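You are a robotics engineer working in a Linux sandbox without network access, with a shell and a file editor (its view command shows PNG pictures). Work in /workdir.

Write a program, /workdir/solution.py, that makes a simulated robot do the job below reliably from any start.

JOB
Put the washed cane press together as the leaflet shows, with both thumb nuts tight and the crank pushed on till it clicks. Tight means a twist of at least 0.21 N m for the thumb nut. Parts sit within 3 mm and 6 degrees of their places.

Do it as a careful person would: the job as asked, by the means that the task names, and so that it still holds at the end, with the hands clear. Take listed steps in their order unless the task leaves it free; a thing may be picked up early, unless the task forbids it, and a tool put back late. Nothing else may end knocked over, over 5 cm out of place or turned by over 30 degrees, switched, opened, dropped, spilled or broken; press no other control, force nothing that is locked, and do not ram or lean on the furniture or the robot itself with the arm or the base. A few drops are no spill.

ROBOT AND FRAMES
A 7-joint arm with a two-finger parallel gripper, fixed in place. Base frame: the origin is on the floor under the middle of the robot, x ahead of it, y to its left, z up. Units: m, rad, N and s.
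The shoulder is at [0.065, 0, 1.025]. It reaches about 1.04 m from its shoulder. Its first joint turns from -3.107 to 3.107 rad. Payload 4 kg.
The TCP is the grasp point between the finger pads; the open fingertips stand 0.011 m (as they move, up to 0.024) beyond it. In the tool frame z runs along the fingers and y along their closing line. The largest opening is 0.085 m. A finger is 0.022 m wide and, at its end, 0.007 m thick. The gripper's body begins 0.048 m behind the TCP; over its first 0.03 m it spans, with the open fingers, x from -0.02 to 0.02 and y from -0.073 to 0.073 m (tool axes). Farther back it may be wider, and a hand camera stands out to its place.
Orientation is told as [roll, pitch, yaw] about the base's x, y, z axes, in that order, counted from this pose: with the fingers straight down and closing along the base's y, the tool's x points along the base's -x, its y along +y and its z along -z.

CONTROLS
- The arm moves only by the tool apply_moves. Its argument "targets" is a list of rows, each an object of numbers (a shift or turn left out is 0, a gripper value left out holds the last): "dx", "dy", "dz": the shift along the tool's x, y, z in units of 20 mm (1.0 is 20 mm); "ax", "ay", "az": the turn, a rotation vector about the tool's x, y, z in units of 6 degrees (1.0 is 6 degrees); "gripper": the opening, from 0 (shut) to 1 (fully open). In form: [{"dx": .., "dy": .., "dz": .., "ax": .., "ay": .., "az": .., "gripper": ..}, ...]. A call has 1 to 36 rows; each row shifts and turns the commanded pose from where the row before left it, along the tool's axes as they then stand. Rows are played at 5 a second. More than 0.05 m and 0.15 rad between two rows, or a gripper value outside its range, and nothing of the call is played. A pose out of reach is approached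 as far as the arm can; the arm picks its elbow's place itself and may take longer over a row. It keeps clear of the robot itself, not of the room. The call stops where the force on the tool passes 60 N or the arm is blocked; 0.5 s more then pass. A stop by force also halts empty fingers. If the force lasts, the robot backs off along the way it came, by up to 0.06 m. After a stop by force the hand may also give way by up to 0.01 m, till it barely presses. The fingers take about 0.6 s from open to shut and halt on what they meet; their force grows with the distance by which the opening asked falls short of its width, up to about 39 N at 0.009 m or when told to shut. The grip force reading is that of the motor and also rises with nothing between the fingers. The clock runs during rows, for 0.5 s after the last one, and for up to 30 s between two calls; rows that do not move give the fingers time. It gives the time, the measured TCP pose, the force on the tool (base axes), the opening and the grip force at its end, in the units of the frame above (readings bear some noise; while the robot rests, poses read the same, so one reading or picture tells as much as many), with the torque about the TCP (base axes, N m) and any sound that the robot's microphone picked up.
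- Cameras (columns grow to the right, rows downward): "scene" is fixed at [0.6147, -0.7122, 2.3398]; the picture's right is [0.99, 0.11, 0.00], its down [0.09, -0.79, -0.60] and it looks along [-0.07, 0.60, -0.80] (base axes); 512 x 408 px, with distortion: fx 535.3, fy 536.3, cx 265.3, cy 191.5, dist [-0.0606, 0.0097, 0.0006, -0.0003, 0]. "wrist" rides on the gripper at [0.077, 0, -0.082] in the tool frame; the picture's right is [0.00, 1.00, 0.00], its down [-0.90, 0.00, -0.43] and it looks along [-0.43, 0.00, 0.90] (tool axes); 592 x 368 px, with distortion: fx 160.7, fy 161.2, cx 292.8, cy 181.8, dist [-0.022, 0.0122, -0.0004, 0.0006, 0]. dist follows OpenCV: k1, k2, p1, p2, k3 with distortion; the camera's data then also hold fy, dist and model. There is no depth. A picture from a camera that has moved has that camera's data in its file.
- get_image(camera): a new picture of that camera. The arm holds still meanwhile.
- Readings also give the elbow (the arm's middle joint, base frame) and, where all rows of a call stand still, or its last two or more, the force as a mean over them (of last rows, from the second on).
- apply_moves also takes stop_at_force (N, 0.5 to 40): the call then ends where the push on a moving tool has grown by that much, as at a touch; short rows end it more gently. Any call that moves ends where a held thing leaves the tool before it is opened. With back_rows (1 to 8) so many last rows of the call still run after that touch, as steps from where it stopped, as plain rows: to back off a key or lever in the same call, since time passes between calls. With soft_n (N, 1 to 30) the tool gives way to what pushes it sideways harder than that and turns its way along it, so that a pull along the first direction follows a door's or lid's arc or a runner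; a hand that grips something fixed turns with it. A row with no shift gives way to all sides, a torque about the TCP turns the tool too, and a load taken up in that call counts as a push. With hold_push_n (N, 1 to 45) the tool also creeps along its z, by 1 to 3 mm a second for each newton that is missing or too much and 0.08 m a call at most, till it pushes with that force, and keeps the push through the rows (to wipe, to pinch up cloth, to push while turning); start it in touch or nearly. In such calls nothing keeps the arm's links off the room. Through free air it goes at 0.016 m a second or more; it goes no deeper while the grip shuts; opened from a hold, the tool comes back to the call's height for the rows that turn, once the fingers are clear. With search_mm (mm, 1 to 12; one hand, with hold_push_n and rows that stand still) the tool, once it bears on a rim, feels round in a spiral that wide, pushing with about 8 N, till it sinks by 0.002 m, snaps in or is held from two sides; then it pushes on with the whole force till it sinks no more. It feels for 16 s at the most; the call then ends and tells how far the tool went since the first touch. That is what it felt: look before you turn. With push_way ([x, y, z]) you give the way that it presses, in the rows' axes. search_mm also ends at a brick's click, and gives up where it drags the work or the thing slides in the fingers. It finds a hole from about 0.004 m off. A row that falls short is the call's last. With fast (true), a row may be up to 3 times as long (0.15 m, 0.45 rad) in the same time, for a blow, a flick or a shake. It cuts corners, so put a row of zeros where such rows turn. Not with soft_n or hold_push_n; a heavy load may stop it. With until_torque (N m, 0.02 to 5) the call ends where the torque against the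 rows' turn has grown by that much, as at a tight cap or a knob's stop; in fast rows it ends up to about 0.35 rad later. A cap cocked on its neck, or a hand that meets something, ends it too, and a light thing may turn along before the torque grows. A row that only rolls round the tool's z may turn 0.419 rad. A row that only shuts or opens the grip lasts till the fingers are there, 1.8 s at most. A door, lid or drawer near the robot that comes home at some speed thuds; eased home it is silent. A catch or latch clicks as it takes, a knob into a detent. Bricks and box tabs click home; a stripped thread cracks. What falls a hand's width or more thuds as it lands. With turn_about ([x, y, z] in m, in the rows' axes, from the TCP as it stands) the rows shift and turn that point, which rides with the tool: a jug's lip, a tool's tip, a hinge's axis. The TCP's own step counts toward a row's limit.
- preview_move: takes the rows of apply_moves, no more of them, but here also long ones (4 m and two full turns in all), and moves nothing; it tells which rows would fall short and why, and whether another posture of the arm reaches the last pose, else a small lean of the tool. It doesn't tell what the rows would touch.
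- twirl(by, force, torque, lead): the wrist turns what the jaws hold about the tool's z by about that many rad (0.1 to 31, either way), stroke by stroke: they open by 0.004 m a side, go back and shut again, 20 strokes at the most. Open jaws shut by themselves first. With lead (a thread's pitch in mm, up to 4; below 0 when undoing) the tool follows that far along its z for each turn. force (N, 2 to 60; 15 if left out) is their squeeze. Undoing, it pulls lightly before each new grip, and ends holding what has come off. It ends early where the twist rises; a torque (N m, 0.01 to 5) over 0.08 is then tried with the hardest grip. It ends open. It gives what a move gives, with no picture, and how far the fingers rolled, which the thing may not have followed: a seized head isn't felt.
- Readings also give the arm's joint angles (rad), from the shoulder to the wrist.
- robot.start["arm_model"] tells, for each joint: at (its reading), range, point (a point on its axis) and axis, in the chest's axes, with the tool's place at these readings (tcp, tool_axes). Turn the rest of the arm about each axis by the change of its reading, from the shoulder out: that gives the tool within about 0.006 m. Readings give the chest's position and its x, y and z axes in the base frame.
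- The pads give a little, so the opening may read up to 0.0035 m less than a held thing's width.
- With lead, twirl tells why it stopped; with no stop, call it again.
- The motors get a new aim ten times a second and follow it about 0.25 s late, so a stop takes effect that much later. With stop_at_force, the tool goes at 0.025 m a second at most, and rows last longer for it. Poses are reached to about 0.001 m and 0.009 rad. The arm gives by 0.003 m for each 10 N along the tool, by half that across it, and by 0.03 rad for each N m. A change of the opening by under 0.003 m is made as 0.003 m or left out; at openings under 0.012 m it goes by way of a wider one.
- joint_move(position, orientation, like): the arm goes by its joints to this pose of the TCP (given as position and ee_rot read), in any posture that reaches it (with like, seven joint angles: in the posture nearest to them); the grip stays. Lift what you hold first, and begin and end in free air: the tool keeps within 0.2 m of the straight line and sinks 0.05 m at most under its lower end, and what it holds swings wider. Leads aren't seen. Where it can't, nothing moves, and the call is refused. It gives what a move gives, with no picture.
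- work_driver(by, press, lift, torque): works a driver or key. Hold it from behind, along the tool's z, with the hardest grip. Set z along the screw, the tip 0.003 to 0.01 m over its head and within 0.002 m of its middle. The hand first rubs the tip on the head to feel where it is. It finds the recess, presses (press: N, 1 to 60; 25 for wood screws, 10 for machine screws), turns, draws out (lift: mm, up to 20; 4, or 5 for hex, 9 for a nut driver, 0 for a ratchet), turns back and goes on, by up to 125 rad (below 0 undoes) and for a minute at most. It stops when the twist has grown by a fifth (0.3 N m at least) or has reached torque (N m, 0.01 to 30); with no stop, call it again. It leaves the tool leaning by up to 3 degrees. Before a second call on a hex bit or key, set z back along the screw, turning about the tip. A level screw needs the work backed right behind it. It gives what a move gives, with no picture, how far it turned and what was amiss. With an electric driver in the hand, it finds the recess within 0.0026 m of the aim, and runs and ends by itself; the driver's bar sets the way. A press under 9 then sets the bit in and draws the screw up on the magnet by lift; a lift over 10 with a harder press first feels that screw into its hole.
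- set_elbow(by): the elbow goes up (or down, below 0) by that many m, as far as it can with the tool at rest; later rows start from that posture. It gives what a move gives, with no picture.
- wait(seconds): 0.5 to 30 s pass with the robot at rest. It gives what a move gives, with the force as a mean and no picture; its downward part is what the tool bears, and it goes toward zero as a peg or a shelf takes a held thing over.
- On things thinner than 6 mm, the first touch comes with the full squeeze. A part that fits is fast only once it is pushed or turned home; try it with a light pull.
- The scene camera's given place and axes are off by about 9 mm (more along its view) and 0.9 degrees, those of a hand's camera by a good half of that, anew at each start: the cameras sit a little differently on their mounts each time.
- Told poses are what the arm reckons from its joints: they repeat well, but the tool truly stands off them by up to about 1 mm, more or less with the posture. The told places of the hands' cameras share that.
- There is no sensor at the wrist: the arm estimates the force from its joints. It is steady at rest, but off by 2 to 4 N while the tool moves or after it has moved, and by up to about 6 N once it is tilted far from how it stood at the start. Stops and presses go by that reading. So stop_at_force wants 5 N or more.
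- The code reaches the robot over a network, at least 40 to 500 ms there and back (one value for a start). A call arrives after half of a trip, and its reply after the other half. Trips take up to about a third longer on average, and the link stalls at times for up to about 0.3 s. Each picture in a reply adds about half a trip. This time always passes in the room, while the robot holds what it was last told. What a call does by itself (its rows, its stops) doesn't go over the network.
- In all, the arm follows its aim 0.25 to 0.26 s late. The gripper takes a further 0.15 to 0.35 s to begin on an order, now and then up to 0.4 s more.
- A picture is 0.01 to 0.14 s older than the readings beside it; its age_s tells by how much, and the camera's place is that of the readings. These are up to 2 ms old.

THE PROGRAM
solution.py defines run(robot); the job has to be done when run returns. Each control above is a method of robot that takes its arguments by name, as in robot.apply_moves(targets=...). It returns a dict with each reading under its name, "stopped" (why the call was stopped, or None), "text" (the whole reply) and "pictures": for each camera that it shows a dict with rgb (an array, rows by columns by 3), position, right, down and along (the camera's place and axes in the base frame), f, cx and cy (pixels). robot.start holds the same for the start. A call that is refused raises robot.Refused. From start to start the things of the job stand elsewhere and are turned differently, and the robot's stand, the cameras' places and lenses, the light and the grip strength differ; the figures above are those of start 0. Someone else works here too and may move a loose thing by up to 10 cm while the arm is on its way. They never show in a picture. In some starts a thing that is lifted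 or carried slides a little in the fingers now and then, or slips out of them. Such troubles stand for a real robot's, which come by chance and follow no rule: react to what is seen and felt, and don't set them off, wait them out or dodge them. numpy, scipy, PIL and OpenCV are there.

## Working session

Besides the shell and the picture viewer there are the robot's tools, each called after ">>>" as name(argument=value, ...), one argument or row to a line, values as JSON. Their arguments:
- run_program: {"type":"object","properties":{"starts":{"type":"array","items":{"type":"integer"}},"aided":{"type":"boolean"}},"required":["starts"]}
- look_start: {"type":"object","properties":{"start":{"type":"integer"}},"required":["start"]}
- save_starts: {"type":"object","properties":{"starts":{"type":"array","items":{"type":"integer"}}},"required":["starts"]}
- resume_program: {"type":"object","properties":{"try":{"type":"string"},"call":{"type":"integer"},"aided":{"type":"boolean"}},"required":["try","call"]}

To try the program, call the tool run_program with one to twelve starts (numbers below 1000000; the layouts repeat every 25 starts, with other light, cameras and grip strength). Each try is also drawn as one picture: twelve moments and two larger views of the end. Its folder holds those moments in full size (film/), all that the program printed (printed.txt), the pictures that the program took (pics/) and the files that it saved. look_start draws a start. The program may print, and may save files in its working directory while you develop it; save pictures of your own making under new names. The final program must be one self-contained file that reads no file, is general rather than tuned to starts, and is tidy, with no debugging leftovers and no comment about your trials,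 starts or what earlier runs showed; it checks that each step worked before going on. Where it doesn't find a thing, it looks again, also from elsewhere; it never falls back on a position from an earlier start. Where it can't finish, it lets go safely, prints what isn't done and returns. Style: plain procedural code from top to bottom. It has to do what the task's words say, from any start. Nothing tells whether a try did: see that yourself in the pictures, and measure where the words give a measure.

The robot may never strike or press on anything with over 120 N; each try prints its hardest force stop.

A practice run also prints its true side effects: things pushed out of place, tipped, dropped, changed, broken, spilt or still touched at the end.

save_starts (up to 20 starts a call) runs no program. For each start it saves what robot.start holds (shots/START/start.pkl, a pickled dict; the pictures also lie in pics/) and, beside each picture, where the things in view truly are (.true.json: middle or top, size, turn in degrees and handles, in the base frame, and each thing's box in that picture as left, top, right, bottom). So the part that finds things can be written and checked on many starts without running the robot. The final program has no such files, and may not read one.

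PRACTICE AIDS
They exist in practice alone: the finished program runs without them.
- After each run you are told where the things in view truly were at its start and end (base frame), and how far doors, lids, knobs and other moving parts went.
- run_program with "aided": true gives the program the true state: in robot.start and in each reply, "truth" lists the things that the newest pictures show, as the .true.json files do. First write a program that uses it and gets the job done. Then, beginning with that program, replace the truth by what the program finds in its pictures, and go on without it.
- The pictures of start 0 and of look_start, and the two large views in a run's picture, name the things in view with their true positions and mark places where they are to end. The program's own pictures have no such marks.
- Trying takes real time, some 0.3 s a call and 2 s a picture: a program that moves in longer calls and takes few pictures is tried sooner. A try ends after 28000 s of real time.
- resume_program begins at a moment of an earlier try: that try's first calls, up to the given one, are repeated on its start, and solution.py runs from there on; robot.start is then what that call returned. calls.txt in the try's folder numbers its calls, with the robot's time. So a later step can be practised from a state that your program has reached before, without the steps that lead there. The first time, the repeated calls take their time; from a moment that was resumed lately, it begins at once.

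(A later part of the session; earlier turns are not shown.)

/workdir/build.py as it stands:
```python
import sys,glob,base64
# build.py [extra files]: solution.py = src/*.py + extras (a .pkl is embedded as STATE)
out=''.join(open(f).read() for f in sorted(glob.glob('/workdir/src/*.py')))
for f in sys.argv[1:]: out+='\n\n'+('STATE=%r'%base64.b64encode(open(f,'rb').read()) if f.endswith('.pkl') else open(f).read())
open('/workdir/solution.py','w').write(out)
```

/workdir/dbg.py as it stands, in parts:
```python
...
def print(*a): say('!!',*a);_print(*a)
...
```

>>> run_program(
  starts=[4,17,24,5],
  aided=true,
)

```text
start 4: the program crashed; ended at 169 s after 54 calls; force stops 0; side effects: none; picture: runs/045_start4/film.png
truly, at the start (base frame, m): juice pan middle [0.37, 0.22, 0.756], turned -15.0 degrees; pulp strainer middle [0.579, -0.002, 0.766], turned -83.0 degrees; drive roller middle [0.555, -0.368, 0.773], turned 27.0 degrees; bearing block middle [0.682, -0.134, 0.758], turned 146.0 degrees; bearing block middle [0.417, -0.005, 0.758], turned 165.0 degrees; pressure roller middle [0.643, -0.404, 0.773], turned -22.0 degrees; top yoke middle [0.393, -0.115, 0.767], turned 11.0 degrees; thumb nut middle [0.506, 0.254, 0.749], turned -86.0 degrees; thumb nut middle [0.371, 0.073, 0.749], turned 61.0 degrees; press crank middle [0.355, -0.552, 0.753], turned -6.0 degrees; yoke rest middle [0.56, 0.145, 0.752], turned -90.0 degrees
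truly, at the end (base frame, m): juice pan middle [0.396, 0.29, 0.756], turned -15.0 degrees; pulp strainer middle [0.579, -0.002, 0.766], turned -83.0 degrees; drive roller middle [0.555, -0.368, 0.773], turned 27.0 degrees; bearing block middle [0.682, -0.134, 0.758], turned 146.0 degrees; bearing block middle [0.417, -0.005, 0.758], turned 165.0 degrees; pressure roller middle [0.643, -0.404, 0.773], turned -22.0 degrees; top yoke middle [0.393, -0.115, 0.767], turned 11.0 degrees; thumb nut middle [0.506, 0.254, 0.749], turned -86.0 degrees; thumb nut middle [0.371, 0.073, 0.749], turned 61.0 degrees; press crank middle [0.355, -0.552, 0.753], turned -6.0 degrees; yoke rest middle [0.56, 0.145, 0.752], turned -90.0 degrees
un_path("solution.py")["run"](Robot())
  File "solution.py", line 1771, in <lambda>
    old=globals()[name];globals()[name]=lambda *a,**k:f(old,*a,**k)
                                                      ~^^^^^^^^^^^^
  File "solution.py", line 1854, in _
    old(Spy(robot));state('end')
    ~~~^^^^^^^^^^^^
  File "solution.py", line 1740, in run
    while left and do_step(*left[0]):
                   ~~~~~~~^^^^^^^^^^
  File "solution.py", line 1887, in do_step
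    try: ok=_do(kind,n)
            ~~~^^^^^^^^
  File "solution.py", line 1771, in <lambda>
    old=globals()[name];globals()[name]=lambda *a,**k:f(old,*a,**k)
                                                      ~^^^^^^^^^^^^
  File "solution.py", line 1839, in _
    state(kind);return old(kind,number)
                       ~~~^^^^^^^^^^^^^
  File "solution.py", line 1712, in do_step
    if fit_part(thing, number):
       ~~~~~~~~^^^^^^^^^^^^^^^
  File "solution.py", line 1666, in fit_part
    target = put(fetch(thing, seats))
                 ~~~~~^^^^^^^^^^^^^^
  File "solution.py", line 1636, in fetch
    goal = take(thing, seats)
  File "solution.py", line 1340, in take
    if close_in(thing, grip):
       ~~~~~~~~^^^^^^^^^^^^^
  File "solution.py", line 1771, in <lambda>
    old=globals()[name];globals()[name]=lambda *a,**k:f(old,*a,**k)
                                                      ~^^^^^^^^^^^^
  File "solution.py", line 1809, in _
    k=len(LOG);r=old(thing,grip);say('  close_in[%d..%d]'%(k,len(LOG)-1),r,err(thing.kind,thing.pose));return r
                 ~~~^^^^^^^^^^^^
  File "solution.py", line 1318, in close_in
    look_again(gone)
    ~~~~~~~~~~^^^^^^
  File "solution.py", line 1253, in look_again
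    look_for(things, np.mean([thing.lost_at for thing in things], 0))
    ~~~~~~~~^^^^^^^^^^^^^^^^^^^^^^^^^^^^^^^^^^^^^^^^^^^^^^^^^^^^^^^^^
  File "solution.py", line 1233, in look_for
    search(views, things, True, near)
    ~~~~~~^^^^^^^^^^^^^^^^^^^^^^^^^^^
  File "solution.py", line 1771, in <lambda>
    old=globals()[name];globals()[name]=lambda *a,**k:f(old,*a,**k)
                                                      ~^^^^^^^^^^^^
  File "solution.py", line 1806, in _
    say('  search',[getattr(v,'k',None) for v in views],near is not None,[(t.kind[:6]+'*'*t.askew,float(round(t.score,2))) for t in things])
                                                                                      ~~~^~~~~~~~
TypeError: can't multiply sequence by non-int of type 'numpy.bool'

start 17: the program crashed; ended at 166 s after 62 calls; force stops 0; side effects: none; picture: runs/045_start17/film.png
truly, at the start (base frame, m): juice pan middle [0.385, 0.16, 0.756], turned -83.0 degrees; pulp strainer middle [0.369, 0.036, 0.766], turned -141.0 degrees; drive roller middle [0.482, -0.298, 0.773], turned 40.0 degrees; bearing block middle [0.365, -0.316, 0.758], turned -60.0 degrees; bearing block middle [0.344, -0.099, 0.758], turned 107.0 degrees; pressure roller middle [0.575, -0.314, 0.773], turned -9.0 degrees; top yoke middle [0.623, 0.133, 0.766], turned -102.0 degrees; thumb nut middle [0.544, 0.003, 0.749], turned -171.0 degrees; thumb nut middle [0.5, 0.317, 0.749], turned -100.0 degrees; press crank middle [0.505, -0.504, 0.753], turned 23.0 degrees
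truly, at the end (base frame, m): juice pan middle [0.487, 0.138, 0.773], turned -95.0 degrees; pulp strainer middle [0.369, 0.036, 0.766], turned -141.0 degrees; drive roller middle [0.482, -0.298, 0.773], turned 40.0 degrees; bearing block middle [0.365, -0.316, 0.758], turned -60.0 degrees; bearing block middle [0.344, -0.099, 0.758], turned 107.0 degrees; pressure roller middle [0.575, -0.314, 0.773], turned -9.0 degrees; top yoke middle [0.628, 0.134, 0.766], turned -99.0 degrees; thumb nut middle [0.544, 0.003, 0.749], turned -171.0 degrees; thumb nut middle [0.5, 0.317, 0.749], turned -100.0 degrees; press crank middle [0.505, -0.504, 0.753], turned 23.0 degrees; yoke rest middle [0.572, 0.161, 0.752], turned -117.0 degrees
Setback: dropped on purpose
Traceback (most recent call last):
  File "solution.py", line 1771, in <lambda>
    old=globals()[name];globals()[name]=lambda *a,**k:f(old,*a,**k)
                                                      ~^^^^^^^^^^^^
  File "solution.py", line 1854, in _
    old(Spy(robot));state('end')
    ~~~^^^^^^^^^^^^
  File "solution.py", line 1740, in run
    while left and do_step(*left[0]):
                   ~~~~~~~^^^^^^^^^^
  File "solution.py", line 1887, in do_step
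    try: ok=_do(kind,n)
            ~~~^^^^^^^^
  File "solution.py", line 1771, in <lambda>
    old=globals()[name];globals()[name]=lambda *a,**k:f(old,*a,**k)
                                                      ~^^^^^^^^^^^^
  File "solution.py", line 1839, in _
    state(kind);return old(kind,number)
                       ~~~^^^^^^^^^^^^^
  File "solution.py", line 1712, in do_step
    if fit_part(thing, number):
       ~~~~~~~~^^^^^^^^^^^^^^^
  File "solution.py", line 1666, in fit_part
    target = put(fetch(thing, seats))
                 ~~~~~^^^^^^^^^^^^^^
  File "solution.py", line 1636, in fetch
    goal = take(thing, seats)
  File "solution.py", line 1333, in take
    look_for([thing], thing.lost_at)
    ~~~~~~~~^^^^^^^^^^^^^^^^^^^^^^^^
  File "solution.py", line 1233, in look_for
    search(views, things, True, near)
    ~~~~~~^^^^^^^^^^^^^^^^^^^^^^^^^^^
  File "solution.py", line 1771, in <lambda>
    old=globals()[name];globals()[name]=lambda *a,**k:f(old,*a,**k)
                                                      ~^^^^^^^^^^^^
  File "solution.py", line 1806, in _
    say('  search',[getattr(v,'k',None) for v in views],near is not None,[(t.kind[:6]+'*'*t.askew,float(round(t.score,2))) for t in things])
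                                                                                      ~~~^~~~~~~~
TypeError: can't multiply sequence by non-int of type 'numpy.bool'

start 24: the program crashed; ended at 171 s after 63 calls; force stops 0; side effects: none; picture: runs/045_start24/film.png
truly, at the start (base frame, m): juice pan middle [0.478, 0.387, 0.756], turned -45.0 degrees; pulp strainer middle [0.23, 0.335, 0.766], turned -127.0 degrees; drive roller middle [0.705, 0.15, 0.773], turned 94.0 degrees; bearing block middle [0.322, 0.213, 0.758], turned 40.0 degrees; bearing block middle [0.464, 0.057, 0.758], turned -51.0 degrees; pressure roller middle [0.773, 0.217, 0.773], turned 45.0 degrees; top yoke middle [0.382, 0.651, 0.766], turned 15.0 degrees; thumb nut middle [0.33, 0.273, 0.749], turned -61.0 degrees; thumb nut middle [0.117, 0.405, 0.749], turned 117.0 degrees; press crank middle [0.653, -0.063, 0.753], turned 46.0 degrees
truly, at the end (base frame, m): juice pan middle [0.484, 0.453, 0.756], turned -41.0 degrees; pulp strainer middle [0.23, 0.335, 0.766], turned -127.0 degrees; drive roller middle [0.705, 0.15, 0.773], turned 94.0 degrees; bearing block middle [0.322, 0.213, 0.758], turned 40.0 degrees; bearing block middle [0.464, 0.057, 0.758], turned -51.0 degrees; pressure roller middle [0.773, 0.217, 0.773], turned 45.0 degrees; top yoke middle [0.382, 0.651, 0.766], turned 15.0 degrees; thumb nut middle [0.33, 0.273, 0.749], turned -61.0 degrees; thumb nut middle [0.117, 0.405, 0.749], turned 117.0 degrees; press crank middle [0.653, -0.063, 0.753], turned 46.0 degrees; yoke rest middle [0.329, 0.534, 0.752], turned -45.0 degrees
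Setback: dropped on purpose
Traceback (most recent call last):
  File "solution.py", line 1771, in <lambda>
    old=globals()[name];globals()[name]=lambda *a,**k:f(old,*a,**k)
                                                      ~^^^^^^^^^^^^
  File "solution.py", line 1854, in _
    old(Spy(robot));state('end')
    ~~~^^^^^^^^^^^^
  File "solution.py", line 1740, in run
    while left and do_step(*left[0]):
                   ~~~~~~~^^^^^^^^^^
  File "solution.py", line 1887, in do_step
    try: ok=_do(kind,n)
            ~~~^^^^^^^^
  File "solution.py", line 1771, in <lambda>
    old=globals()[name];globals()[name]=lambda *a,**k:f(old,*a,**k)
                                                      ~^^^^^^^^^^^^
  File "solution.py", line 1839, in _
    state(kind);return old(kind,number)
                       ~~~^^^^^^^^^^^^^
  File "solution.py", line 1712, in do_step
    if fit_part(thing, number):
       ~~~~~~~~^^^^^^^^^^^^^^^
  File "solution.py", line 1666, in fit_part
    target = put(fetch(thing, seats))
                 ~~~~~^^^^^^^^^^^^^^
  File "solution.py", line 1636, in fetch
    goal = take(thing, seats)
  File "solution.py", line 1333, in take
    look_for([thing], thing.lost_at)
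    ~~~~~~~~^^^^^^^^^^^^^^^^^^^^^^^^
  File "solution.py", line 1233, in look_for
    search(views, things, True, near)
    ~~~~~~^^^^^^^^^^^^^^^^^^^^^^^^^^^
  File "solution.py", line 1771, in <lambda>
    old=globals()[name];globals()[name]=lambda *a,**k:f(old,*a,**k)
                                                      ~^^^^^^^^^^^^
  File "solution.py", line 1806, in _
    say('  search',[getattr(v,'k',None) for v in views],near is not None,[(t.kind[:6]+'*'*t.askew,float(round(t.score,2))) for t in things])
                                                                                      ~~~^~~~~~~~
TypeError: can't multiply sequence by non-int of type 'numpy.bool'

start 5: the program crashed; ended at 172 s after 75 calls; force stops 0; side effects: none; picture: runs/045_start5/film.png
truly, at the start (base frame, m): juice pan middle [0.188, 0.344, 0.756], turned -142.0 degrees; pulp strainer middle [0.395, 0.404, 0.766], turned 142.0 degrees; drive roller middle [0.747, 0.074, 0.773], turned 125.0 degrees; bearing block middle [0.5, 0.43, 0.758], turned -10.0 degrees; bearing block middle [0.442, 0.182, 0.758], turned -6.0 degrees; pressure roller middle [0.77, 0.166, 0.773], turned 77.0 degrees; top yoke middle [0.19, 0.577, 0.767], turned -155.0 degrees; thumb nut middle [0.334, 0.184, 0.749], turned 76.0 degrees; thumb nut middle [0.355, 0.262, 0.749], turned 37.0 degrees; press crank middle [0.716, -0.117, 0.753], turned 73.0 degrees
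truly, at the end (base frame, m): juice pan middle [0.335, 0.399, 0.756], turned -110.0 degrees; pulp strainer middle [0.464, 0.513, 0.766], turned -153.0 degrees; drive roller middle [0.747, 0.074, 0.773], turned 125.0 degrees; bearing block middle [0.5, 0.43, 0.758], turned -10.0 degrees; bearing block middle [0.442, 0.182, 0.758], turned -6.0 degrees; pressure roller middle [0.77, 0.166, 0.773], turned 77.0 degrees; top yoke middle [0.19, 0.577, 0.767], turned -155.0 degrees; thumb nut middle [0.334, 0.184, 0.749], turned 76.0 degrees; thumb nut middle [0.355, 0.262, 0.749], turned 37.0 degrees; press crank middle [0.716, -0.117, 0.753], turned 73.0 degrees; yoke rest middle [0.329, 0.534, 0.752], turned -45.0 degrees
Setback: dropped on purpose
Traceback (most recent call last):
  File "solution.py", line 1771, in <lambda>
    old=globals()[name];globals()[name]=lambda *a,**k:f(old,*a,**k)
                                                      ~^^^^^^^^^^^^
  File "solution.py", line 1854, in _
    old(Spy(robot));state('end')
    ~~~^^^^^^^^^^^^
  File "solution.py", line 1740, in run
    while left and do_step(*left[0]):
                   ~~~~~~~^^^^^^^^^^
  File "solution.py", line 1887, in do_step
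    try: ok=_do(kind,n)
            ~~~^^^^^^^^
  File "solution.py", line 1771, in <lambda>
    old=globals()[name];globals()[name]=lambda *a,**k:f(old,*a,**k)
                                                      ~^^^^^^^^^^^^
  File "solution.py", line 1839, in _
    state(kind);return old(kind,number)
                       ~~~^^^^^^^^^^^^^
  File "solution.py", line 1712, in do_step
    if fit_part(thing, number):
       ~~~~~~~~^^^^^^^^^^^^^^^
  File "solution.py", line 1666, in fit_part
    target = put(fetch(thing, seats))
                 ~~~~~^^^^^^^^^^^^^^
  File "solution.py", line 1636, in fetch
    goal = take(thing, seats)
  File "solution.py", line 1333, in take
    look_for([thing], thing.lost_at)
    ~~~~~~~~^^^^^^^^^^^^^^^^^^^^^^^^
  File "solution.py", line 1233, in look_for
    search(views, things, True, near)
    ~~~~~~^^^^^^^^^^^^^^^^^^^^^^^^^^^
  File "solution.py", line 1771, in <lambda>
    old=globals()[name];globals()[name]=lambda *a,**k:f(old,*a,**k)
                                                      ~^^^^^^^^^^^^
  File "solution.py", line 1806, in _
    say('  search',[getattr(v,'k',None) for v in views],near is not None,[(t.kind[:6]+'*'*t.askew,float(round(t.score,2))) for t in things])
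                                                                                      ~~~^~~~~~~~
TypeError: can't multiply sequence by non-int of type 'numpy.bool'
```

```bash
cd /workdir && sed -i "s/'\*'\*t.askew/'*'*int(t.askew)/" dbg.py && python build.py dbg.py ex18.py && python -c "import ast;ast.parse(open('/workdir/solution.py').read());print('ok')"
```

```text
ok
```

>>> run_program(
  starts=[4,17,24,5],
  aided=true,
)

```text
start 4: the program crashed; ended at 976 s after 449 calls; force stops 0; side effects: none; picture: runs/046_start4/film.png
truly, at the start (base frame, m): juice pan middle [0.37, 0.22, 0.756], turned -15.0 degrees; pulp strainer middle [0.579, -0.002, 0.766], turned -83.0 degrees; drive roller middle [0.555, -0.368, 0.773], turned 27.0 degrees; bearing block middle [0.682, -0.134, 0.758], turned 146.0 degrees; bearing block middle [0.417, -0.005, 0.758], turned 165.0 degrees; pressure roller middle [0.643, -0.404, 0.773], turned -22.0 degrees; top yoke middle [0.393, -0.115, 0.767], turned 11.0 degrees; thumb nut middle [0.506, 0.254, 0.749], turned -86.0 degrees; thumb nut middle [0.371, 0.073, 0.749], turned 61.0 degrees; press crank middle [0.355, -0.552, 0.753], turned -6.0 degrees; yoke rest middle [0.56, 0.145, 0.752], turned -90.0 degrees
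truly, at the end (base frame, m): juice pan middle [0.52, -0.2, 0.768], turned -90.0 degrees; pulp strainer middle [0.411, -0.041, 0.781], turned -5.0 degrees; drive roller middle [0.555, -0.368, 0.773], turned 27.0 degrees; bearing block middle [0.682, -0.134, 0.758], turned 146.0 degrees; bearing block middle [0.417, -0.005, 0.758], turned 163.0 degrees; pressure roller middle [0.643, -0.404, 0.773], turned -22.0 degrees; top yoke middle [0.393, -0.117, 0.767], turned 11.0 degrees; thumb nut middle [0.492, 0.269, 0.749], turned -79.0 degrees; thumb nut middle [0.371, 0.073, 0.749], turned 61.0 degrees; press crank middle [0.355, -0.552, 0.753], turned -6.0 degrees; yoke rest middle [0.563, 0.145, 0.752], turned -90.0 degrees
rip on the strainer as it lies
Setback: there is no grip on the block as it lies
solution.py:1805: RuntimeWarning: invalid value encountered in arccos
  if strayed: say('  found at',[None if t.pose is None else ((carry(inv(W.frame),middle_of(t))*1e3).round().tolist(),round(np.degrees(np.arccos(t.pose[2,2])))) for t in things])
Traceback (most recent call last):
  File "solution.py", line 1771, in <lambda>
    old=globals()[name];globals()[name]=lambda *a,**k:f(old,*a,**k)
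                                                      ~^^^^^^^^^^^^
  File "solution.py", line 1854, in _
    old(Spy(robot));state('end')
    ~~~^^^^^^^^^^^^
  File "solution.py", line 1740, in run
    while left and do_step(*left[0]):
                   ~~~~~~~^^^^^^^^^^
  File "solution.py", line 1887, in do_step
    try: ok=_do(kind,n)
            ~~~^^^^^^^^
  File "solution.py", line 1771, in <lambda>
    old=globals()[name];globals()[name]=lambda *a,**k:f(old,*a,**k)
                                                      ~^^^^^^^^^^^^
  File "solution.py", line 1839, in _
    state(kind);return old(kind,number)
                       ~~~^^^^^^^^^^^^^
  File "solution.py", line 1710, in do_step
    remedy(thing)
    ~~~~~~^^^^^^^
  File "solution.py", line 1618, in look_round
    look_again([thing] + neighbours(thing, 0.1))
    ~~~~~~~~~~^^^^^^^^^^^^^^^^^^^^^^^^^^^^^^^^^^
  File "solution.py", line 1253, in look_again
    look_for(things, np.mean([thing.lost_at for thing in things], 0))
    ~~~~~~~~^^^^^^^^^^^^^^^^^^^^^^^^^^^^^^^^^^^^^^^^^^^^^^^^^^^^^^^^^
  File "solution.py", line 1233, in look_for
    search(views, things, True, near)
    ~~~~~~^^^^^^^^^^^^^^^^^^^^^^^^^^^
  File "solution.py", line 1771, in <lambda>
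    old=globals()[name];globals()[name]=lambda *a,**k:f(old,*a,**k)
                                                      ~^^^^^^^^^^^^
  File "solution.py", line 1805, in _
    if strayed: say('  found at',[None if t.pose is None else ((carry(inv(W.frame),middle_of(t))*1e3).round().tolist(),round(np.degrees(np.arccos(t.pose[2,2])))) for t in things])
                                                                                                                       ~~~~~^^^^^^^^^^^^^^^^^^^^^^^^^^^^^^^^^^^^
ValueError: cannot convert float NaN to integer

start 17: the program crashed; ended at 2944 s after 1578 calls; force stops 0; side effects: mill block2 was dropped, not set down; mill yoke was dropped, not set down; mill block1 was dropped, not set down; picture: runs/046_start17/film.png
truly, at the start (base frame, m): juice pan middle [0.385, 0.16, 0.756], turned -83.0 degrees; pulp strainer middle [0.369, 0.036, 0.766], turned -141.0 degrees; drive roller middle [0.482, -0.298, 0.773], turned 40.0 degrees; bearing block middle [0.365, -0.316, 0.758], turned -60.0 degrees; bearing block middle [0.344, -0.099, 0.758], turned 107.0 degrees; pressure roller middle [0.575, -0.314, 0.773], turned -9.0 degrees; top yoke middle [0.623, 0.133, 0.766], turned -102.0 degrees; thumb nut middle [0.544, 0.003, 0.749], turned -171.0 degrees; thumb nut middle [0.5, 0.317, 0.749], turned -100.0 degrees; press crank middle [0.505, -0.504, 0.753], turned 23.0 degrees
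truly, at the end (base frame, m): juice pan middle [0.521, -0.1, 0.768], turned -90.0 degrees; pulp strainer middle [0.464, -0.1, 0.782], turned 90.0 degrees; drive roller middle [0.55, -0.113, 0.855], turned 0.0 degrees; bearing block middle [0.55, -0.155, 0.881], turned 90.0 degrees; pressure roller middle [0.55, -0.099, 0.908], turned 180.0 degrees; top yoke middle [0.549, -0.099, 0.945], turned -90.0 degrees; thumb nut middle [0.522, -0.045, 0.962], turned -52.0 degrees; thumb nut middle [0.578, -0.155, 0.962], turned 7.0 degrees; press crank middle [0.578, -0.339, 0.757], turned 0.0 degrees; roller cradle middle [0.527, -0.298, 0.749], turned -108.0 degrees; leaflet middle [0.786, -0.316, 0.873], turned -93.0 degrees
se
Setback: dropped on purpose
Setback: there is no grip on the crank as it lies
solution.py:1805: RuntimeWarning: invalid value encountered in arccos
  if strayed: say('  found at',[None if t.pose is None else ((carry(inv(W.frame),middle_of(t))*1e3).round().tolist(),round(np.degrees(np.arccos(t.pose[2,2])))) for t in things])
Traceback (most recent call last):
  File "solution.py", line 1771, in <lambda>
    old=globals()[name];globals()[name]=lambda *a,**k:f(old,*a,**k)
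                                                      ~^^^^^^^^^^^^
  File "solution.py", line 1854, in _
    old(Spy(robot));state('end')
    ~~~^^^^^^^^^^^^
  File "solution.py", line 1740, in run
    while left and do_step(*left[0]):
                   ~~~~~~~^^^^^^^^^^
  File "solution.py", line 1887, in do_step
    try: ok=_do(kind,n)
            ~~~^^^^^^^^
  File "solution.py", line 1771, in <lambda>
    old=globals()[name];globals()[name]=lambda *a,**k:f(old,*a,**k)
                                                      ~^^^^^^^^^^^^
  File "solution.py", line 1839, in _
    state(kind);return old(kind,number)
                       ~~~^^^^^^^^^^^^^
  File "solution.py", line 1710, in do_step
    remedy(thing)
    ~~~~~~^^^^^^^
  File "solution.py", line 1618, in look_round
    look_again([thing] + neighbours(thing, 0.1))
    ~~~~~~~~~~^^^^^^^^^^^^^^^^^^^^^^^^^^^^^^^^^^
  File "solution.py", line 1253, in look_again
    look_for(things, np.mean([thing.lost_at for thing in things], 0))
    ~~~~~~~~^^^^^^^^^^^^^^^^^^^^^^^^^^^^^^^^^^^^^^^^^^^^^^^^^^^^^^^^^
  File "solution.py", line 1233, in look_for
    search(views, things, True, near)
    ~~~~~~^^^^^^^^^^^^^^^^^^^^^^^^^^^
  File "solution.py", line 1771, in <lambda>
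    old=globals()[name];globals()[name]=lambda *a,**k:f(old,*a,**k)
                                                      ~^^^^^^^^^^^^
  File "solution.py", line 1805, in _
    if strayed: say('  found at',[None if t.pose is None else ((carry(inv(W.frame),middle_of(t))*1e3).round().tolist(),round(np.degrees(np.arccos(t.pose[2,2])))) for t in things])
                                                                                                                       ~~~~~^^^^^^^^^^^^^^^^^^^^^^^^^^^^^^^^^^^^
ValueError: cannot convert float NaN to integer

start 24: the program crashed; ended at 588 s after 288 calls; force stops 0; side effects: none; picture: runs/046_start24/film.png
truly, at the start (base frame, m): juice pan middle [0.478, 0.387, 0.756], turned -45.0 degrees; pulp strainer middle [0.23, 0.335, 0.766], turned -127.0 degrees; drive roller middle [0.705, 0.15, 0.773], turned 94.0 degrees; bearing block middle [0.322, 0.213, 0.758], turned 40.0 degrees; bearing block middle [0.464, 0.057, 0.758], turned -51.0 degrees; pressure roller middle [0.773, 0.217, 0.773], turned 45.0 degrees; top yoke middle [0.382, 0.651, 0.766], turned 15.0 degrees; thumb nut middle [0.33, 0.273, 0.749], turned -61.0 degrees; thumb nut middle [0.117, 0.405, 0.749], turned 117.0 degrees; press crank middle [0.653, -0.063, 0.753], turned 46.0 degrees
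truly, at the end (base frame, m): juice pan middle [0.544, 0.262, 0.768], turned -45.0 degrees; pulp strainer middle [0.505, 0.223, 0.782], turned 135.0 degrees; drive roller middle [0.576, 0.273, 0.855], turned -135.0 degrees; bearing block middle [0.408, 0.352, 0.758], turned 111.0 degrees; bearing block middle [0.464, 0.057, 0.758], turned -51.0 degrees; pressure roller middle [0.772, 0.216, 0.773], turned -100.0 degrees; top yoke middle [0.382, 0.651, 0.766], turned 15.0 degrees; thumb nut middle [0.314, 0.268, 0.749], turned -90.0 degrees; thumb nut middle [0.117, 0.405, 0.749], turned 117.0 degrees; press crank middle [0.653, -0.063, 0.753], turned 46.0 degrees; yoke rest middle [0.329, 0.534, 0.752], turned -45.0 degrees
ainer left the fingers
Setback: dropped on purpose
Setback: dropped on purpose
solution.py:1805: RuntimeWarning: invalid value encountered in arccos
  if strayed: say('  found at',[None if t.pose is None else ((carry(inv(W.frame),middle_of(t))*1e3).round().tolist(),round(np.degrees(np.arccos(t.pose[2,2])))) for t in things])
Traceback (most recent call last):
  File "solution.py", line 1771, in <lambda>
    old=globals()[name];globals()[name]=lambda *a,**k:f(old,*a,**k)
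                                                      ~^^^^^^^^^^^^
  File "solution.py", line 1854, in _
    old(Spy(robot));state('end')
    ~~~^^^^^^^^^^^^
  File "solution.py", line 1740, in run
    while left and do_step(*left[0]):
                   ~~~~~~~^^^^^^^^^^
  File "solution.py", line 1887, in do_step
    try: ok=_do(kind,n)
            ~~~^^^^^^^^
  File "solution.py", line 1771, in <lambda>
    old=globals()[name];globals()[name]=lambda *a,**k:f(old,*a,**k)
                                                      ~^^^^^^^^^^^^
  File "solution.py", line 1839, in _
    state(kind);return old(kind,number)
                       ~~~^^^^^^^^^^^^^
  File "solution.py", line 1712, in do_step
    if fit_part(thing, number):
       ~~~~~~~~^^^^^^^^^^^^^^^
  File "solution.py", line 1666, in fit_part
    target = put(fetch(thing, seats))
                 ~~~~~^^^^^^^^^^^^^^
  File "solution.py", line 1636, in fetch
    goal = take(thing, seats)
  File "solution.py", line 1333, in take
    look_for([thing], thing.lost_at)
    ~~~~~~~~^^^^^^^^^^^^^^^^^^^^^^^^
  File "solution.py", line 1233, in look_for
    search(views, things, True, near)
    ~~~~~~^^^^^^^^^^^^^^^^^^^^^^^^^^^
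  File "solution.py", line 1771, in <lambda>
    old=globals()[name];globals()[name]=lambda *a,**k:f(old,*a,**k)
                                                      ~^^^^^^^^^^^^
  File "solution.py", line 1805, in _
    if strayed: say('  found at',[None if t.pose is None else ((carry(inv(W.frame),middle_of(t))*1e3).round().tolist(),round(np.degrees(np.arccos(t.pose[2,2])))) for t in things])
                                                                                                                       ~~~~~^^^^^^^^^^^^^^^^^^^^^^^^^^^^^^^^^^^^
ValueError: cannot convert float NaN to integer

start 5: the program crashed; ended at 1160 s after 667 calls; force stops 0; side effects: none; picture: runs/046_start5/film.png
truly, at the start (base frame, m): juice pan middle [0.188, 0.344, 0.756], turned -142.0 degrees; pulp strainer middle [0.395, 0.404, 0.766], turned 142.0 degrees; drive roller middle [0.747, 0.074, 0.773], turned 125.0 degrees; bearing block middle [0.5, 0.43, 0.758], turned -10.0 degrees; bearing block middle [0.442, 0.182, 0.758], turned -6.0 degrees; pressure roller middle [0.77, 0.166, 0.773], turned 77.0 degrees; top yoke middle [0.19, 0.577, 0.767], turned -155.0 degrees; thumb nut middle [0.334, 0.184, 0.749], turned 76.0 degrees; thumb nut middle [0.355, 0.262, 0.749], turned 37.0 degrees; press crank middle [0.716, -0.117, 0.753], turned 73.0 degrees
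truly, at the end (base frame, m): juice pan middle [0.545, 0.261, 0.768], turned -45.0 degrees; pulp strainer middle [0.506, 0.222, 0.782], turned -45.0 degrees; drive roller middle [0.575, 0.272, 0.855], turned 45.0 degrees; bearing block middle [0.605, 0.243, 0.881], turned -45.0 degrees; bearing block middle [0.468, 0.403, 0.758], turned -4.0 degrees; pressure roller middle [0.77, 0.166, 0.773], turned -118.0 degrees; top yoke middle [0.19, 0.577, 0.767], turned -155.0 degrees; thumb nut middle [0.334, 0.184, 0.749], turned 76.0 degrees; thumb nut middle [0.355, 0.262, 0.749], turned 37.0 degrees; press crank middle [0.716, -0.117, 0.753], turned 73.0 degrees; yoke rest middle [0.327, 0.56, 0.752], turned -48.0 degrees
ck: dropped on purpose
Setback: dropped on purpose
Setback: dropped on purpose
solution.py:1805: RuntimeWarning: invalid value encountered in arccos
  if strayed: say('  found at',[None if t.pose is None else ((carry(inv(W.frame),middle_of(t))*1e3).round().tolist(),round(np.degrees(np.arccos(t.pose[2,2])))) for t in things])
Traceback (most recent call last):
  File "solution.py", line 1771, in <lambda>
    old=globals()[name];globals()[name]=lambda *a,**k:f(old,*a,**k)
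                                                      ~^^^^^^^^^^^^
  File "solution.py", line 1854, in _
    old(Spy(robot));state('end')
    ~~~^^^^^^^^^^^^
  File "solution.py", line 1740, in run
    while left and do_step(*left[0]):
                   ~~~~~~~^^^^^^^^^^
  File "solution.py", line 1887, in do_step
    try: ok=_do(kind,n)
            ~~~^^^^^^^^
  File "solution.py", line 1771, in <lambda>
    old=globals()[name];globals()[name]=lambda *a,**k:f(old,*a,**k)
                                                      ~^^^^^^^^^^^^
  File "solution.py", line 1839, in _
    state(kind);return old(kind,number)
                       ~~~^^^^^^^^^^^^^
  File "solution.py", line 1712, in do_step
    if fit_part(thing, number):
       ~~~~~~~~^^^^^^^^^^^^^^^
  File "solution.py", line 1666, in fit_part
    target = put(fetch(thing, seats))
                 ~~~~~^^^^^^^^^^^^^^
  File "solution.py", line 1636, in fetch
    goal = take(thing, seats)
  File "solution.py", line 1333, in take
    look_for([thing], thing.lost_at)
    ~~~~~~~~^^^^^^^^^^^^^^^^^^^^^^^^
  File "solution.py", line 1233, in look_for
    search(views, things, True, near)
    ~~~~~~^^^^^^^^^^^^^^^^^^^^^^^^^^^
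  File "solution.py", line 1771, in <lambda>
    old=globals()[name];globals()[name]=lambda *a,**k:f(old,*a,**k)
                                                      ~^^^^^^^^^^^^
  File "solution.py", line 1805, in _
    if strayed: say('  found at',[None if t.pose is None else ((carry(inv(W.frame),middle_of(t))*1e3).round().tolist(),round(np.degrees(np.arccos(t.pose[2,2])))) for t in things])
                                                                                                                       ~~~~~^^^^^^^^^^^^^^^^^^^^^^^^^^^^^^^^^^^^
ValueError: cannot convert float NaN to integer
```

```bash
cd /workdir && ls && cat dbg.py && cat ex18.py
```

```text
a.txt
b.txt
base0.py
build.py
cal.pkl
cal2.pkl
cal3.pkl
crank171.pkl
data.py
dbg.py
dev.py
ex1.py
ex10.py
ex11.py
ex12.py
ex13.py
ex14.py
ex15.py
ex16.py
ex17.py
ex18.py
ex2.py
ex3.py
ex4.py
ex5.py
ex6.py
ex7.py
ex8.py
ex9.py
final_v7.py
fitframe.py
fitlib.py
fitparts.py
fitshape.py
frames_scene.pkl
mont.py
parts.py
pics
rep.py
runs
shots
show.py
solution.py
src
src_v1
src_v2
src_v3
src_v4
src_v5
src_v6
src_v7
start0
t1.py
t10.py
t11.py
t12.py
t13.py
t14.py
t15.py
t16.py
t17.py
t18.py
t19.py
t2.py
t20.py
t21.py
t22.py
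t23.py
t24.py
t25.py
t26.py
t27.py
t28.py
t29.py
t3.py
t30.py
t31.py
t32.py
t33.py
t34.py
t35.py
t36.py
t37.py
t38.py
t39.py
t4.py
t40.py
t41.py
t42.py
t43.py
t44.py
t45.py
t46.py
t47.py
t48.py
t49.py
t5.py
t50.py
t51.py
t52.py
t53.py
t54.py
t55.py
t56.py
t57.py
t58.py
t59.py
t6.py
t60.py
t61.py
t62.py
t63.py
t64.py
t7.py
t8.py
t9.py
v
view.py
import pickle,copy,base64
np.set_printoptions(suppress=True)
LOG=[];OUT=[]
NAME={'yoke':'top yoke','strainer':'pulp strainer','crank':'press crank','pan':'juice pan','block':'bearing block','nut':'thumb nut','cradle':'roller cradle'}
def say(*a): OUT.append(' '.join(map(str,a)))
_print=print
def print(*a): say('!!',*a);_print(*a)
class Spy:
    def __init__(s,r): s.r=r;s.start=r.start;s.Refused=r.Refused;s.n=0;s.truth=None;s.loud=False
    def __getattr__(s,name):
        def call(**k):
            s.n+=1
            try: r=getattr(s.r,name)(**k)
            except s.Refused as e:
                s.n-=1;say('!! refused',name,e,np.round(W.reply['joint angles'],2),np.round(k.get('like',0),2));raise
            if name=='get_image':
                s.pic=r['pictures'][k['camera']];s.truth=r.get('truth')
            if r['stopped'] or name in('twirl',) or 'heard' in r or 'hold_push_n' in k or s.loud:
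                say('  #%d'%s.n,name,{a:b for a,b in k.items() if a not in('targets','like','push_way','position','orientation')},(r['stopped'] or '')[:70],r['force'],{a:b for a,b in r.items() if a not in s.start and a not in('truth','mean force') and not a.startswith(('joints allow','stopped in'))})
            return r
        return call
def wrap(name):
    def deco(f):
        old=globals()[name];globals()[name]=lambda *a,**k:f(old,*a,**k)
    return deco
@wrap('look')
def _(old):
    v=old();v.k=len(LOG)
    LOG.append(dict(n=W.robot.n,pic=W.robot.pic,tool=W.tool,opening=W.opening,truth=W.robot.truth,fits=[],mount=W.mount,grey=W.grey,frame=getattr(W,'frame',None),
        things=[(t.kind,t.pose) for t in W.things if t is not W.held],held=(W.held.kind,W.in_hand) if W.held else None))
    return v
def f6(T): return str((T[:3,3]*1e3).round(1).tolist())+str(np.degrees(turn_of(T)).round(1).tolist())
def err(kind,T):
    ts=[t for t in W.robot.truth or [] if t['name']==NAME.get(kind,kind)]
    if not ts or T is None: return '-'
    c=carry(T,MODELS[kind].middle);t=min(ts,key=lambda t:norm(t['centre']-c))
    return 'err%s tilt %s'%(((c-t['centre'])@W.frame[:3,:3]*1e3).round(1).tolist(),t['tilt'])
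@wrap('see_held')
def _(old,view,*a):
    before=W.in_hand;g=W.gripped;r=old(view,*a);LOG[view.k]['fits'].append((W.held.kind,view.tool@W.in_hand));m=MODELS[W.held.kind].middle
    say('  held[%d] #%d %.2f %s'%(view.k,W.robot.n,r,'moved' if g is W.gripped else 'WIDE'),((carry(W.in_hand,m)-carry(before,m))*1e3).round(1).tolist(),np.degrees(turn_of(W.in_hand@inv(before))).round(1).tolist(),'open %.1f'%(W.opening*1e3),err(W.held.kind,view.tool@W.in_hand));return r
@wrap('see_frame')
def _(old,view):
    r=old(view);LOG[view.k]['fits'].append(('frame',r))
    if apart(r,W.frame)[0]>.0015: say('  frame[%d]'%view.k,f6(inv(W.frame)@r))
    return r
@wrap('plan_move')
def _(old,thing,goals):
    r=old(thing,goals)
    say('  plan',thing.kind,None if r is None else ((r[0].point*1e3).round().tolist(),r[0].closing.round(1).tolist(),'lean %.0f/%.0f'%(np.degrees(lean_of(thing.pose@r[0].pose)),np.degrees(lean_of(r[1].pose@r[0].pose))),r[1].seat,f6(inv(W.frame)@r[1].pose)));return r
@wrap('see_shaft')
def _(old):
    r=old();say('  shaft roll %.1f'%np.degrees(r));return r
@wrap('search')
def _(old,views,things,strayed,near=None):
    old(views,things,strayed,near)
    for t in things: t.score=.3 if t.pose is None else likeness(best_views(views,t.kind,t.pose,solid_things(t),4),t.kind,t.pose,solid_things(t))
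    if strayed: say('  found at',[None if t.pose is None else ((carry(inv(W.frame),middle_of(t))*1e3).round().tolist(),round(np.degrees(np.arccos(t.pose[2,2])))) for t in things])
    say('  search',[getattr(v,'k',None) for v in views],near is not None,[(t.kind[:6]+'*'*int(t.askew),float(round(t.score,2))) for t in things])
@wrap('close_in')
def _(old,thing,grip):
    k=len(LOG);r=old(thing,grip);say('  close_in[%d..%d]'%(k,len(LOG)-1),r,err(thing.kind,thing.pose));return r
@wrap('has_moved')
def _(old,view,thing):
    r=old(view,thing)
    if r: say('  moved[%d]'%view.k,thing.kind,err(thing.kind,thing.pose))
    return r
@wrap('bring')
def _(old,goal):
    n,t=W.robot.n,W.reply['t'];T=within_reach(pose((goal.entry+.015)*goal.out)@goal.pose@inv(W.in_hand));kind=W.held.kind;thing=W.held
    try: old(goal)
    except Setback:
        say('!! lost at',None if thing.lost_at is None else (carry(inv(W.frame),thing.lost_at)*1e3).round());raise
    q=posture(W.tool);d=apart(W.tool,T)
    say('  bring #%d..%d %.1fs off %.1f mm %.1f deg dq %.2f'%(n,W.robot.n,W.reply['t']-t,d[0]*1e3,np.degrees(d[1]),9 if q is None else np.abs(q-W.reply['joint angles']).max()))
@wrap('put')
def _(old,goal):
    r=old(goal);say('  put',f6(inv(r)@W.tool@W.in_hand));return r
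@wrap('shows_seated')
def _(old,views,thing,target):
    r=old(views,thing,target)
    if thing.pose is None: say('  seated[%d]'%views[-1].k,r,'0.0 none');return r
    for v in views: LOG[v.k]['fits'].append((thing.kind,thing.pose))
    say('  seated[%d]'%views[-1].k,r,'%.2f'%edge_support(views,MODELS[thing.kind],thing.pose,solid_things(thing))[0],f6(inv(target)@thing.pose),err(thing.kind,thing.pose));return r
@wrap('see_crank')
def _(old,thing):
    r=old(thing)
    if r is None: say('  crank[%d] none'%(len(LOG)-1));return r
    LOG[-1]['fits'].append((thing.kind,thing.pose));say('  crank[%d] %.1f mm %.1f deg'%(len(LOG)-1,r[0]*1e3,np.degrees(r[1])),err(thing.kind,thing.pose));return r
@wrap('do_step')
def _(old,kind,number):
    state(kind);return old(kind,number)
def state(tag):
    d={k:v for k,v in vars(W).items() if k not in('robot','reply')}
    pickle.dump(d,open(f'state_{W.robot.n}.pkl','wb'));say('==',tag,W.robot.n,'t',W.reply['t'])
def tell(name):
    for t in W.robot.truth or []:
        if name in t['name']: say('  TRUTH',t['name'],(carry(inv(W.frame),t['centre'])*1e3).round(1),round(t['yaw']-np.degrees(turn_of(W.frame)[2])),t['tilt'],t['foot_top_z'])
def restore(robot,n):
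    vars(W).update(pickle.loads(base64.b64decode(STATE)));W.robot=Spy(robot);W.robot.n=n;note(robot.start)
    W.knocks=0;W.front=getattr(W,'front',-.288);W.grey=getattr(W,'grey',None)
    for t in W.things: t.lost_at=getattr(t,'lost_at',None);t.askew=getattr(t,'askew',False);t.confirmed=False;t.mistaken=[]
def dump(): pickle.dump(LOG,open('log.pkl','wb'));open('log.txt','w').write('\n'.join(OUT)+'\n')
@wrap('run')
def _(old,robot):
    try:
        old(Spy(robot));state('end')
    finally: dump()
RNG=np.random.default_rng(int(abs(hash(str(0)))%1000)+7);DROPS={};IN_BRING=[False]
_bring=bring
def bring(goal):
    IN_BRING[0]=True
    try: _bring(goal)
    finally: IN_BRING[0]=False
_move=move
def move(poses):
    kind=W.held.kind if W.held else None
    rng=np.random.default_rng(W.robot.n*1000+int(W.tool[0,3]*1e4))
    if IN_BRING[0] and kind in QUOTA and DROPS.get(kind,0)<QUOTA[kind] and len(poses)>12:
        DROPS[kind]=DROPS.get(kind,0)+1
        k=int(rng.integers(2,min(len(poses)-5,22)));rows=[]
        for i,(A,B) in enumerate(zip([W.tool]+poses,poses[:k+5])):
            s=inv(A)@B;r=dict(zip(("dx","dy","dz","ax","ay","az"),map(float,[*s[:3,3]/.02,*turn_of(s)/np.radians(6)])))
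            if i==k: r['gripper']=(W.grip.width+.008)/FULL_OPEN
            rows.append(r)
        h,W.held=W.held,None;h.pose=None
        note(W.robot.apply_moves(targets=rows));h.lost_at=carry(W.tool@W.in_hand,MODELS[kind].middle);W.robot.wait(seconds=2)
        r=W.robot.get_image(camera='scene');at=carry(inv(W.frame)@poses[k+1]@W.in_hand,MODELS[kind].middle)
        say('!! DROP',kind,'row',k,'at',(at*1e3).round(),'->',[((carry(inv(W.frame),t['centre'])*1e3).round().tolist(),t['tilt']) for t in r['truth'] if t['name']==NAME.get(kind,kind)])
        state('drop');raise Setback('dropped on purpose')
    _move(poses)
def tighten(nut):
    go(backed_off(W.tool,.035),.01);nut.fixed=True;raise Done()
class Done(Exception): pass
_do=do_step
def do_step(kind,n):
    DROPS.clear()
    try: ok=_do(kind,n)
    except Done: ok=True
    if not ok: say('!! STEP FAILED',kind)
    return ok or kind=='nut'
QUOTA={'pan':1,'strainer':2,'block':2,'yoke':2,'nut':3,'crank':2}
```

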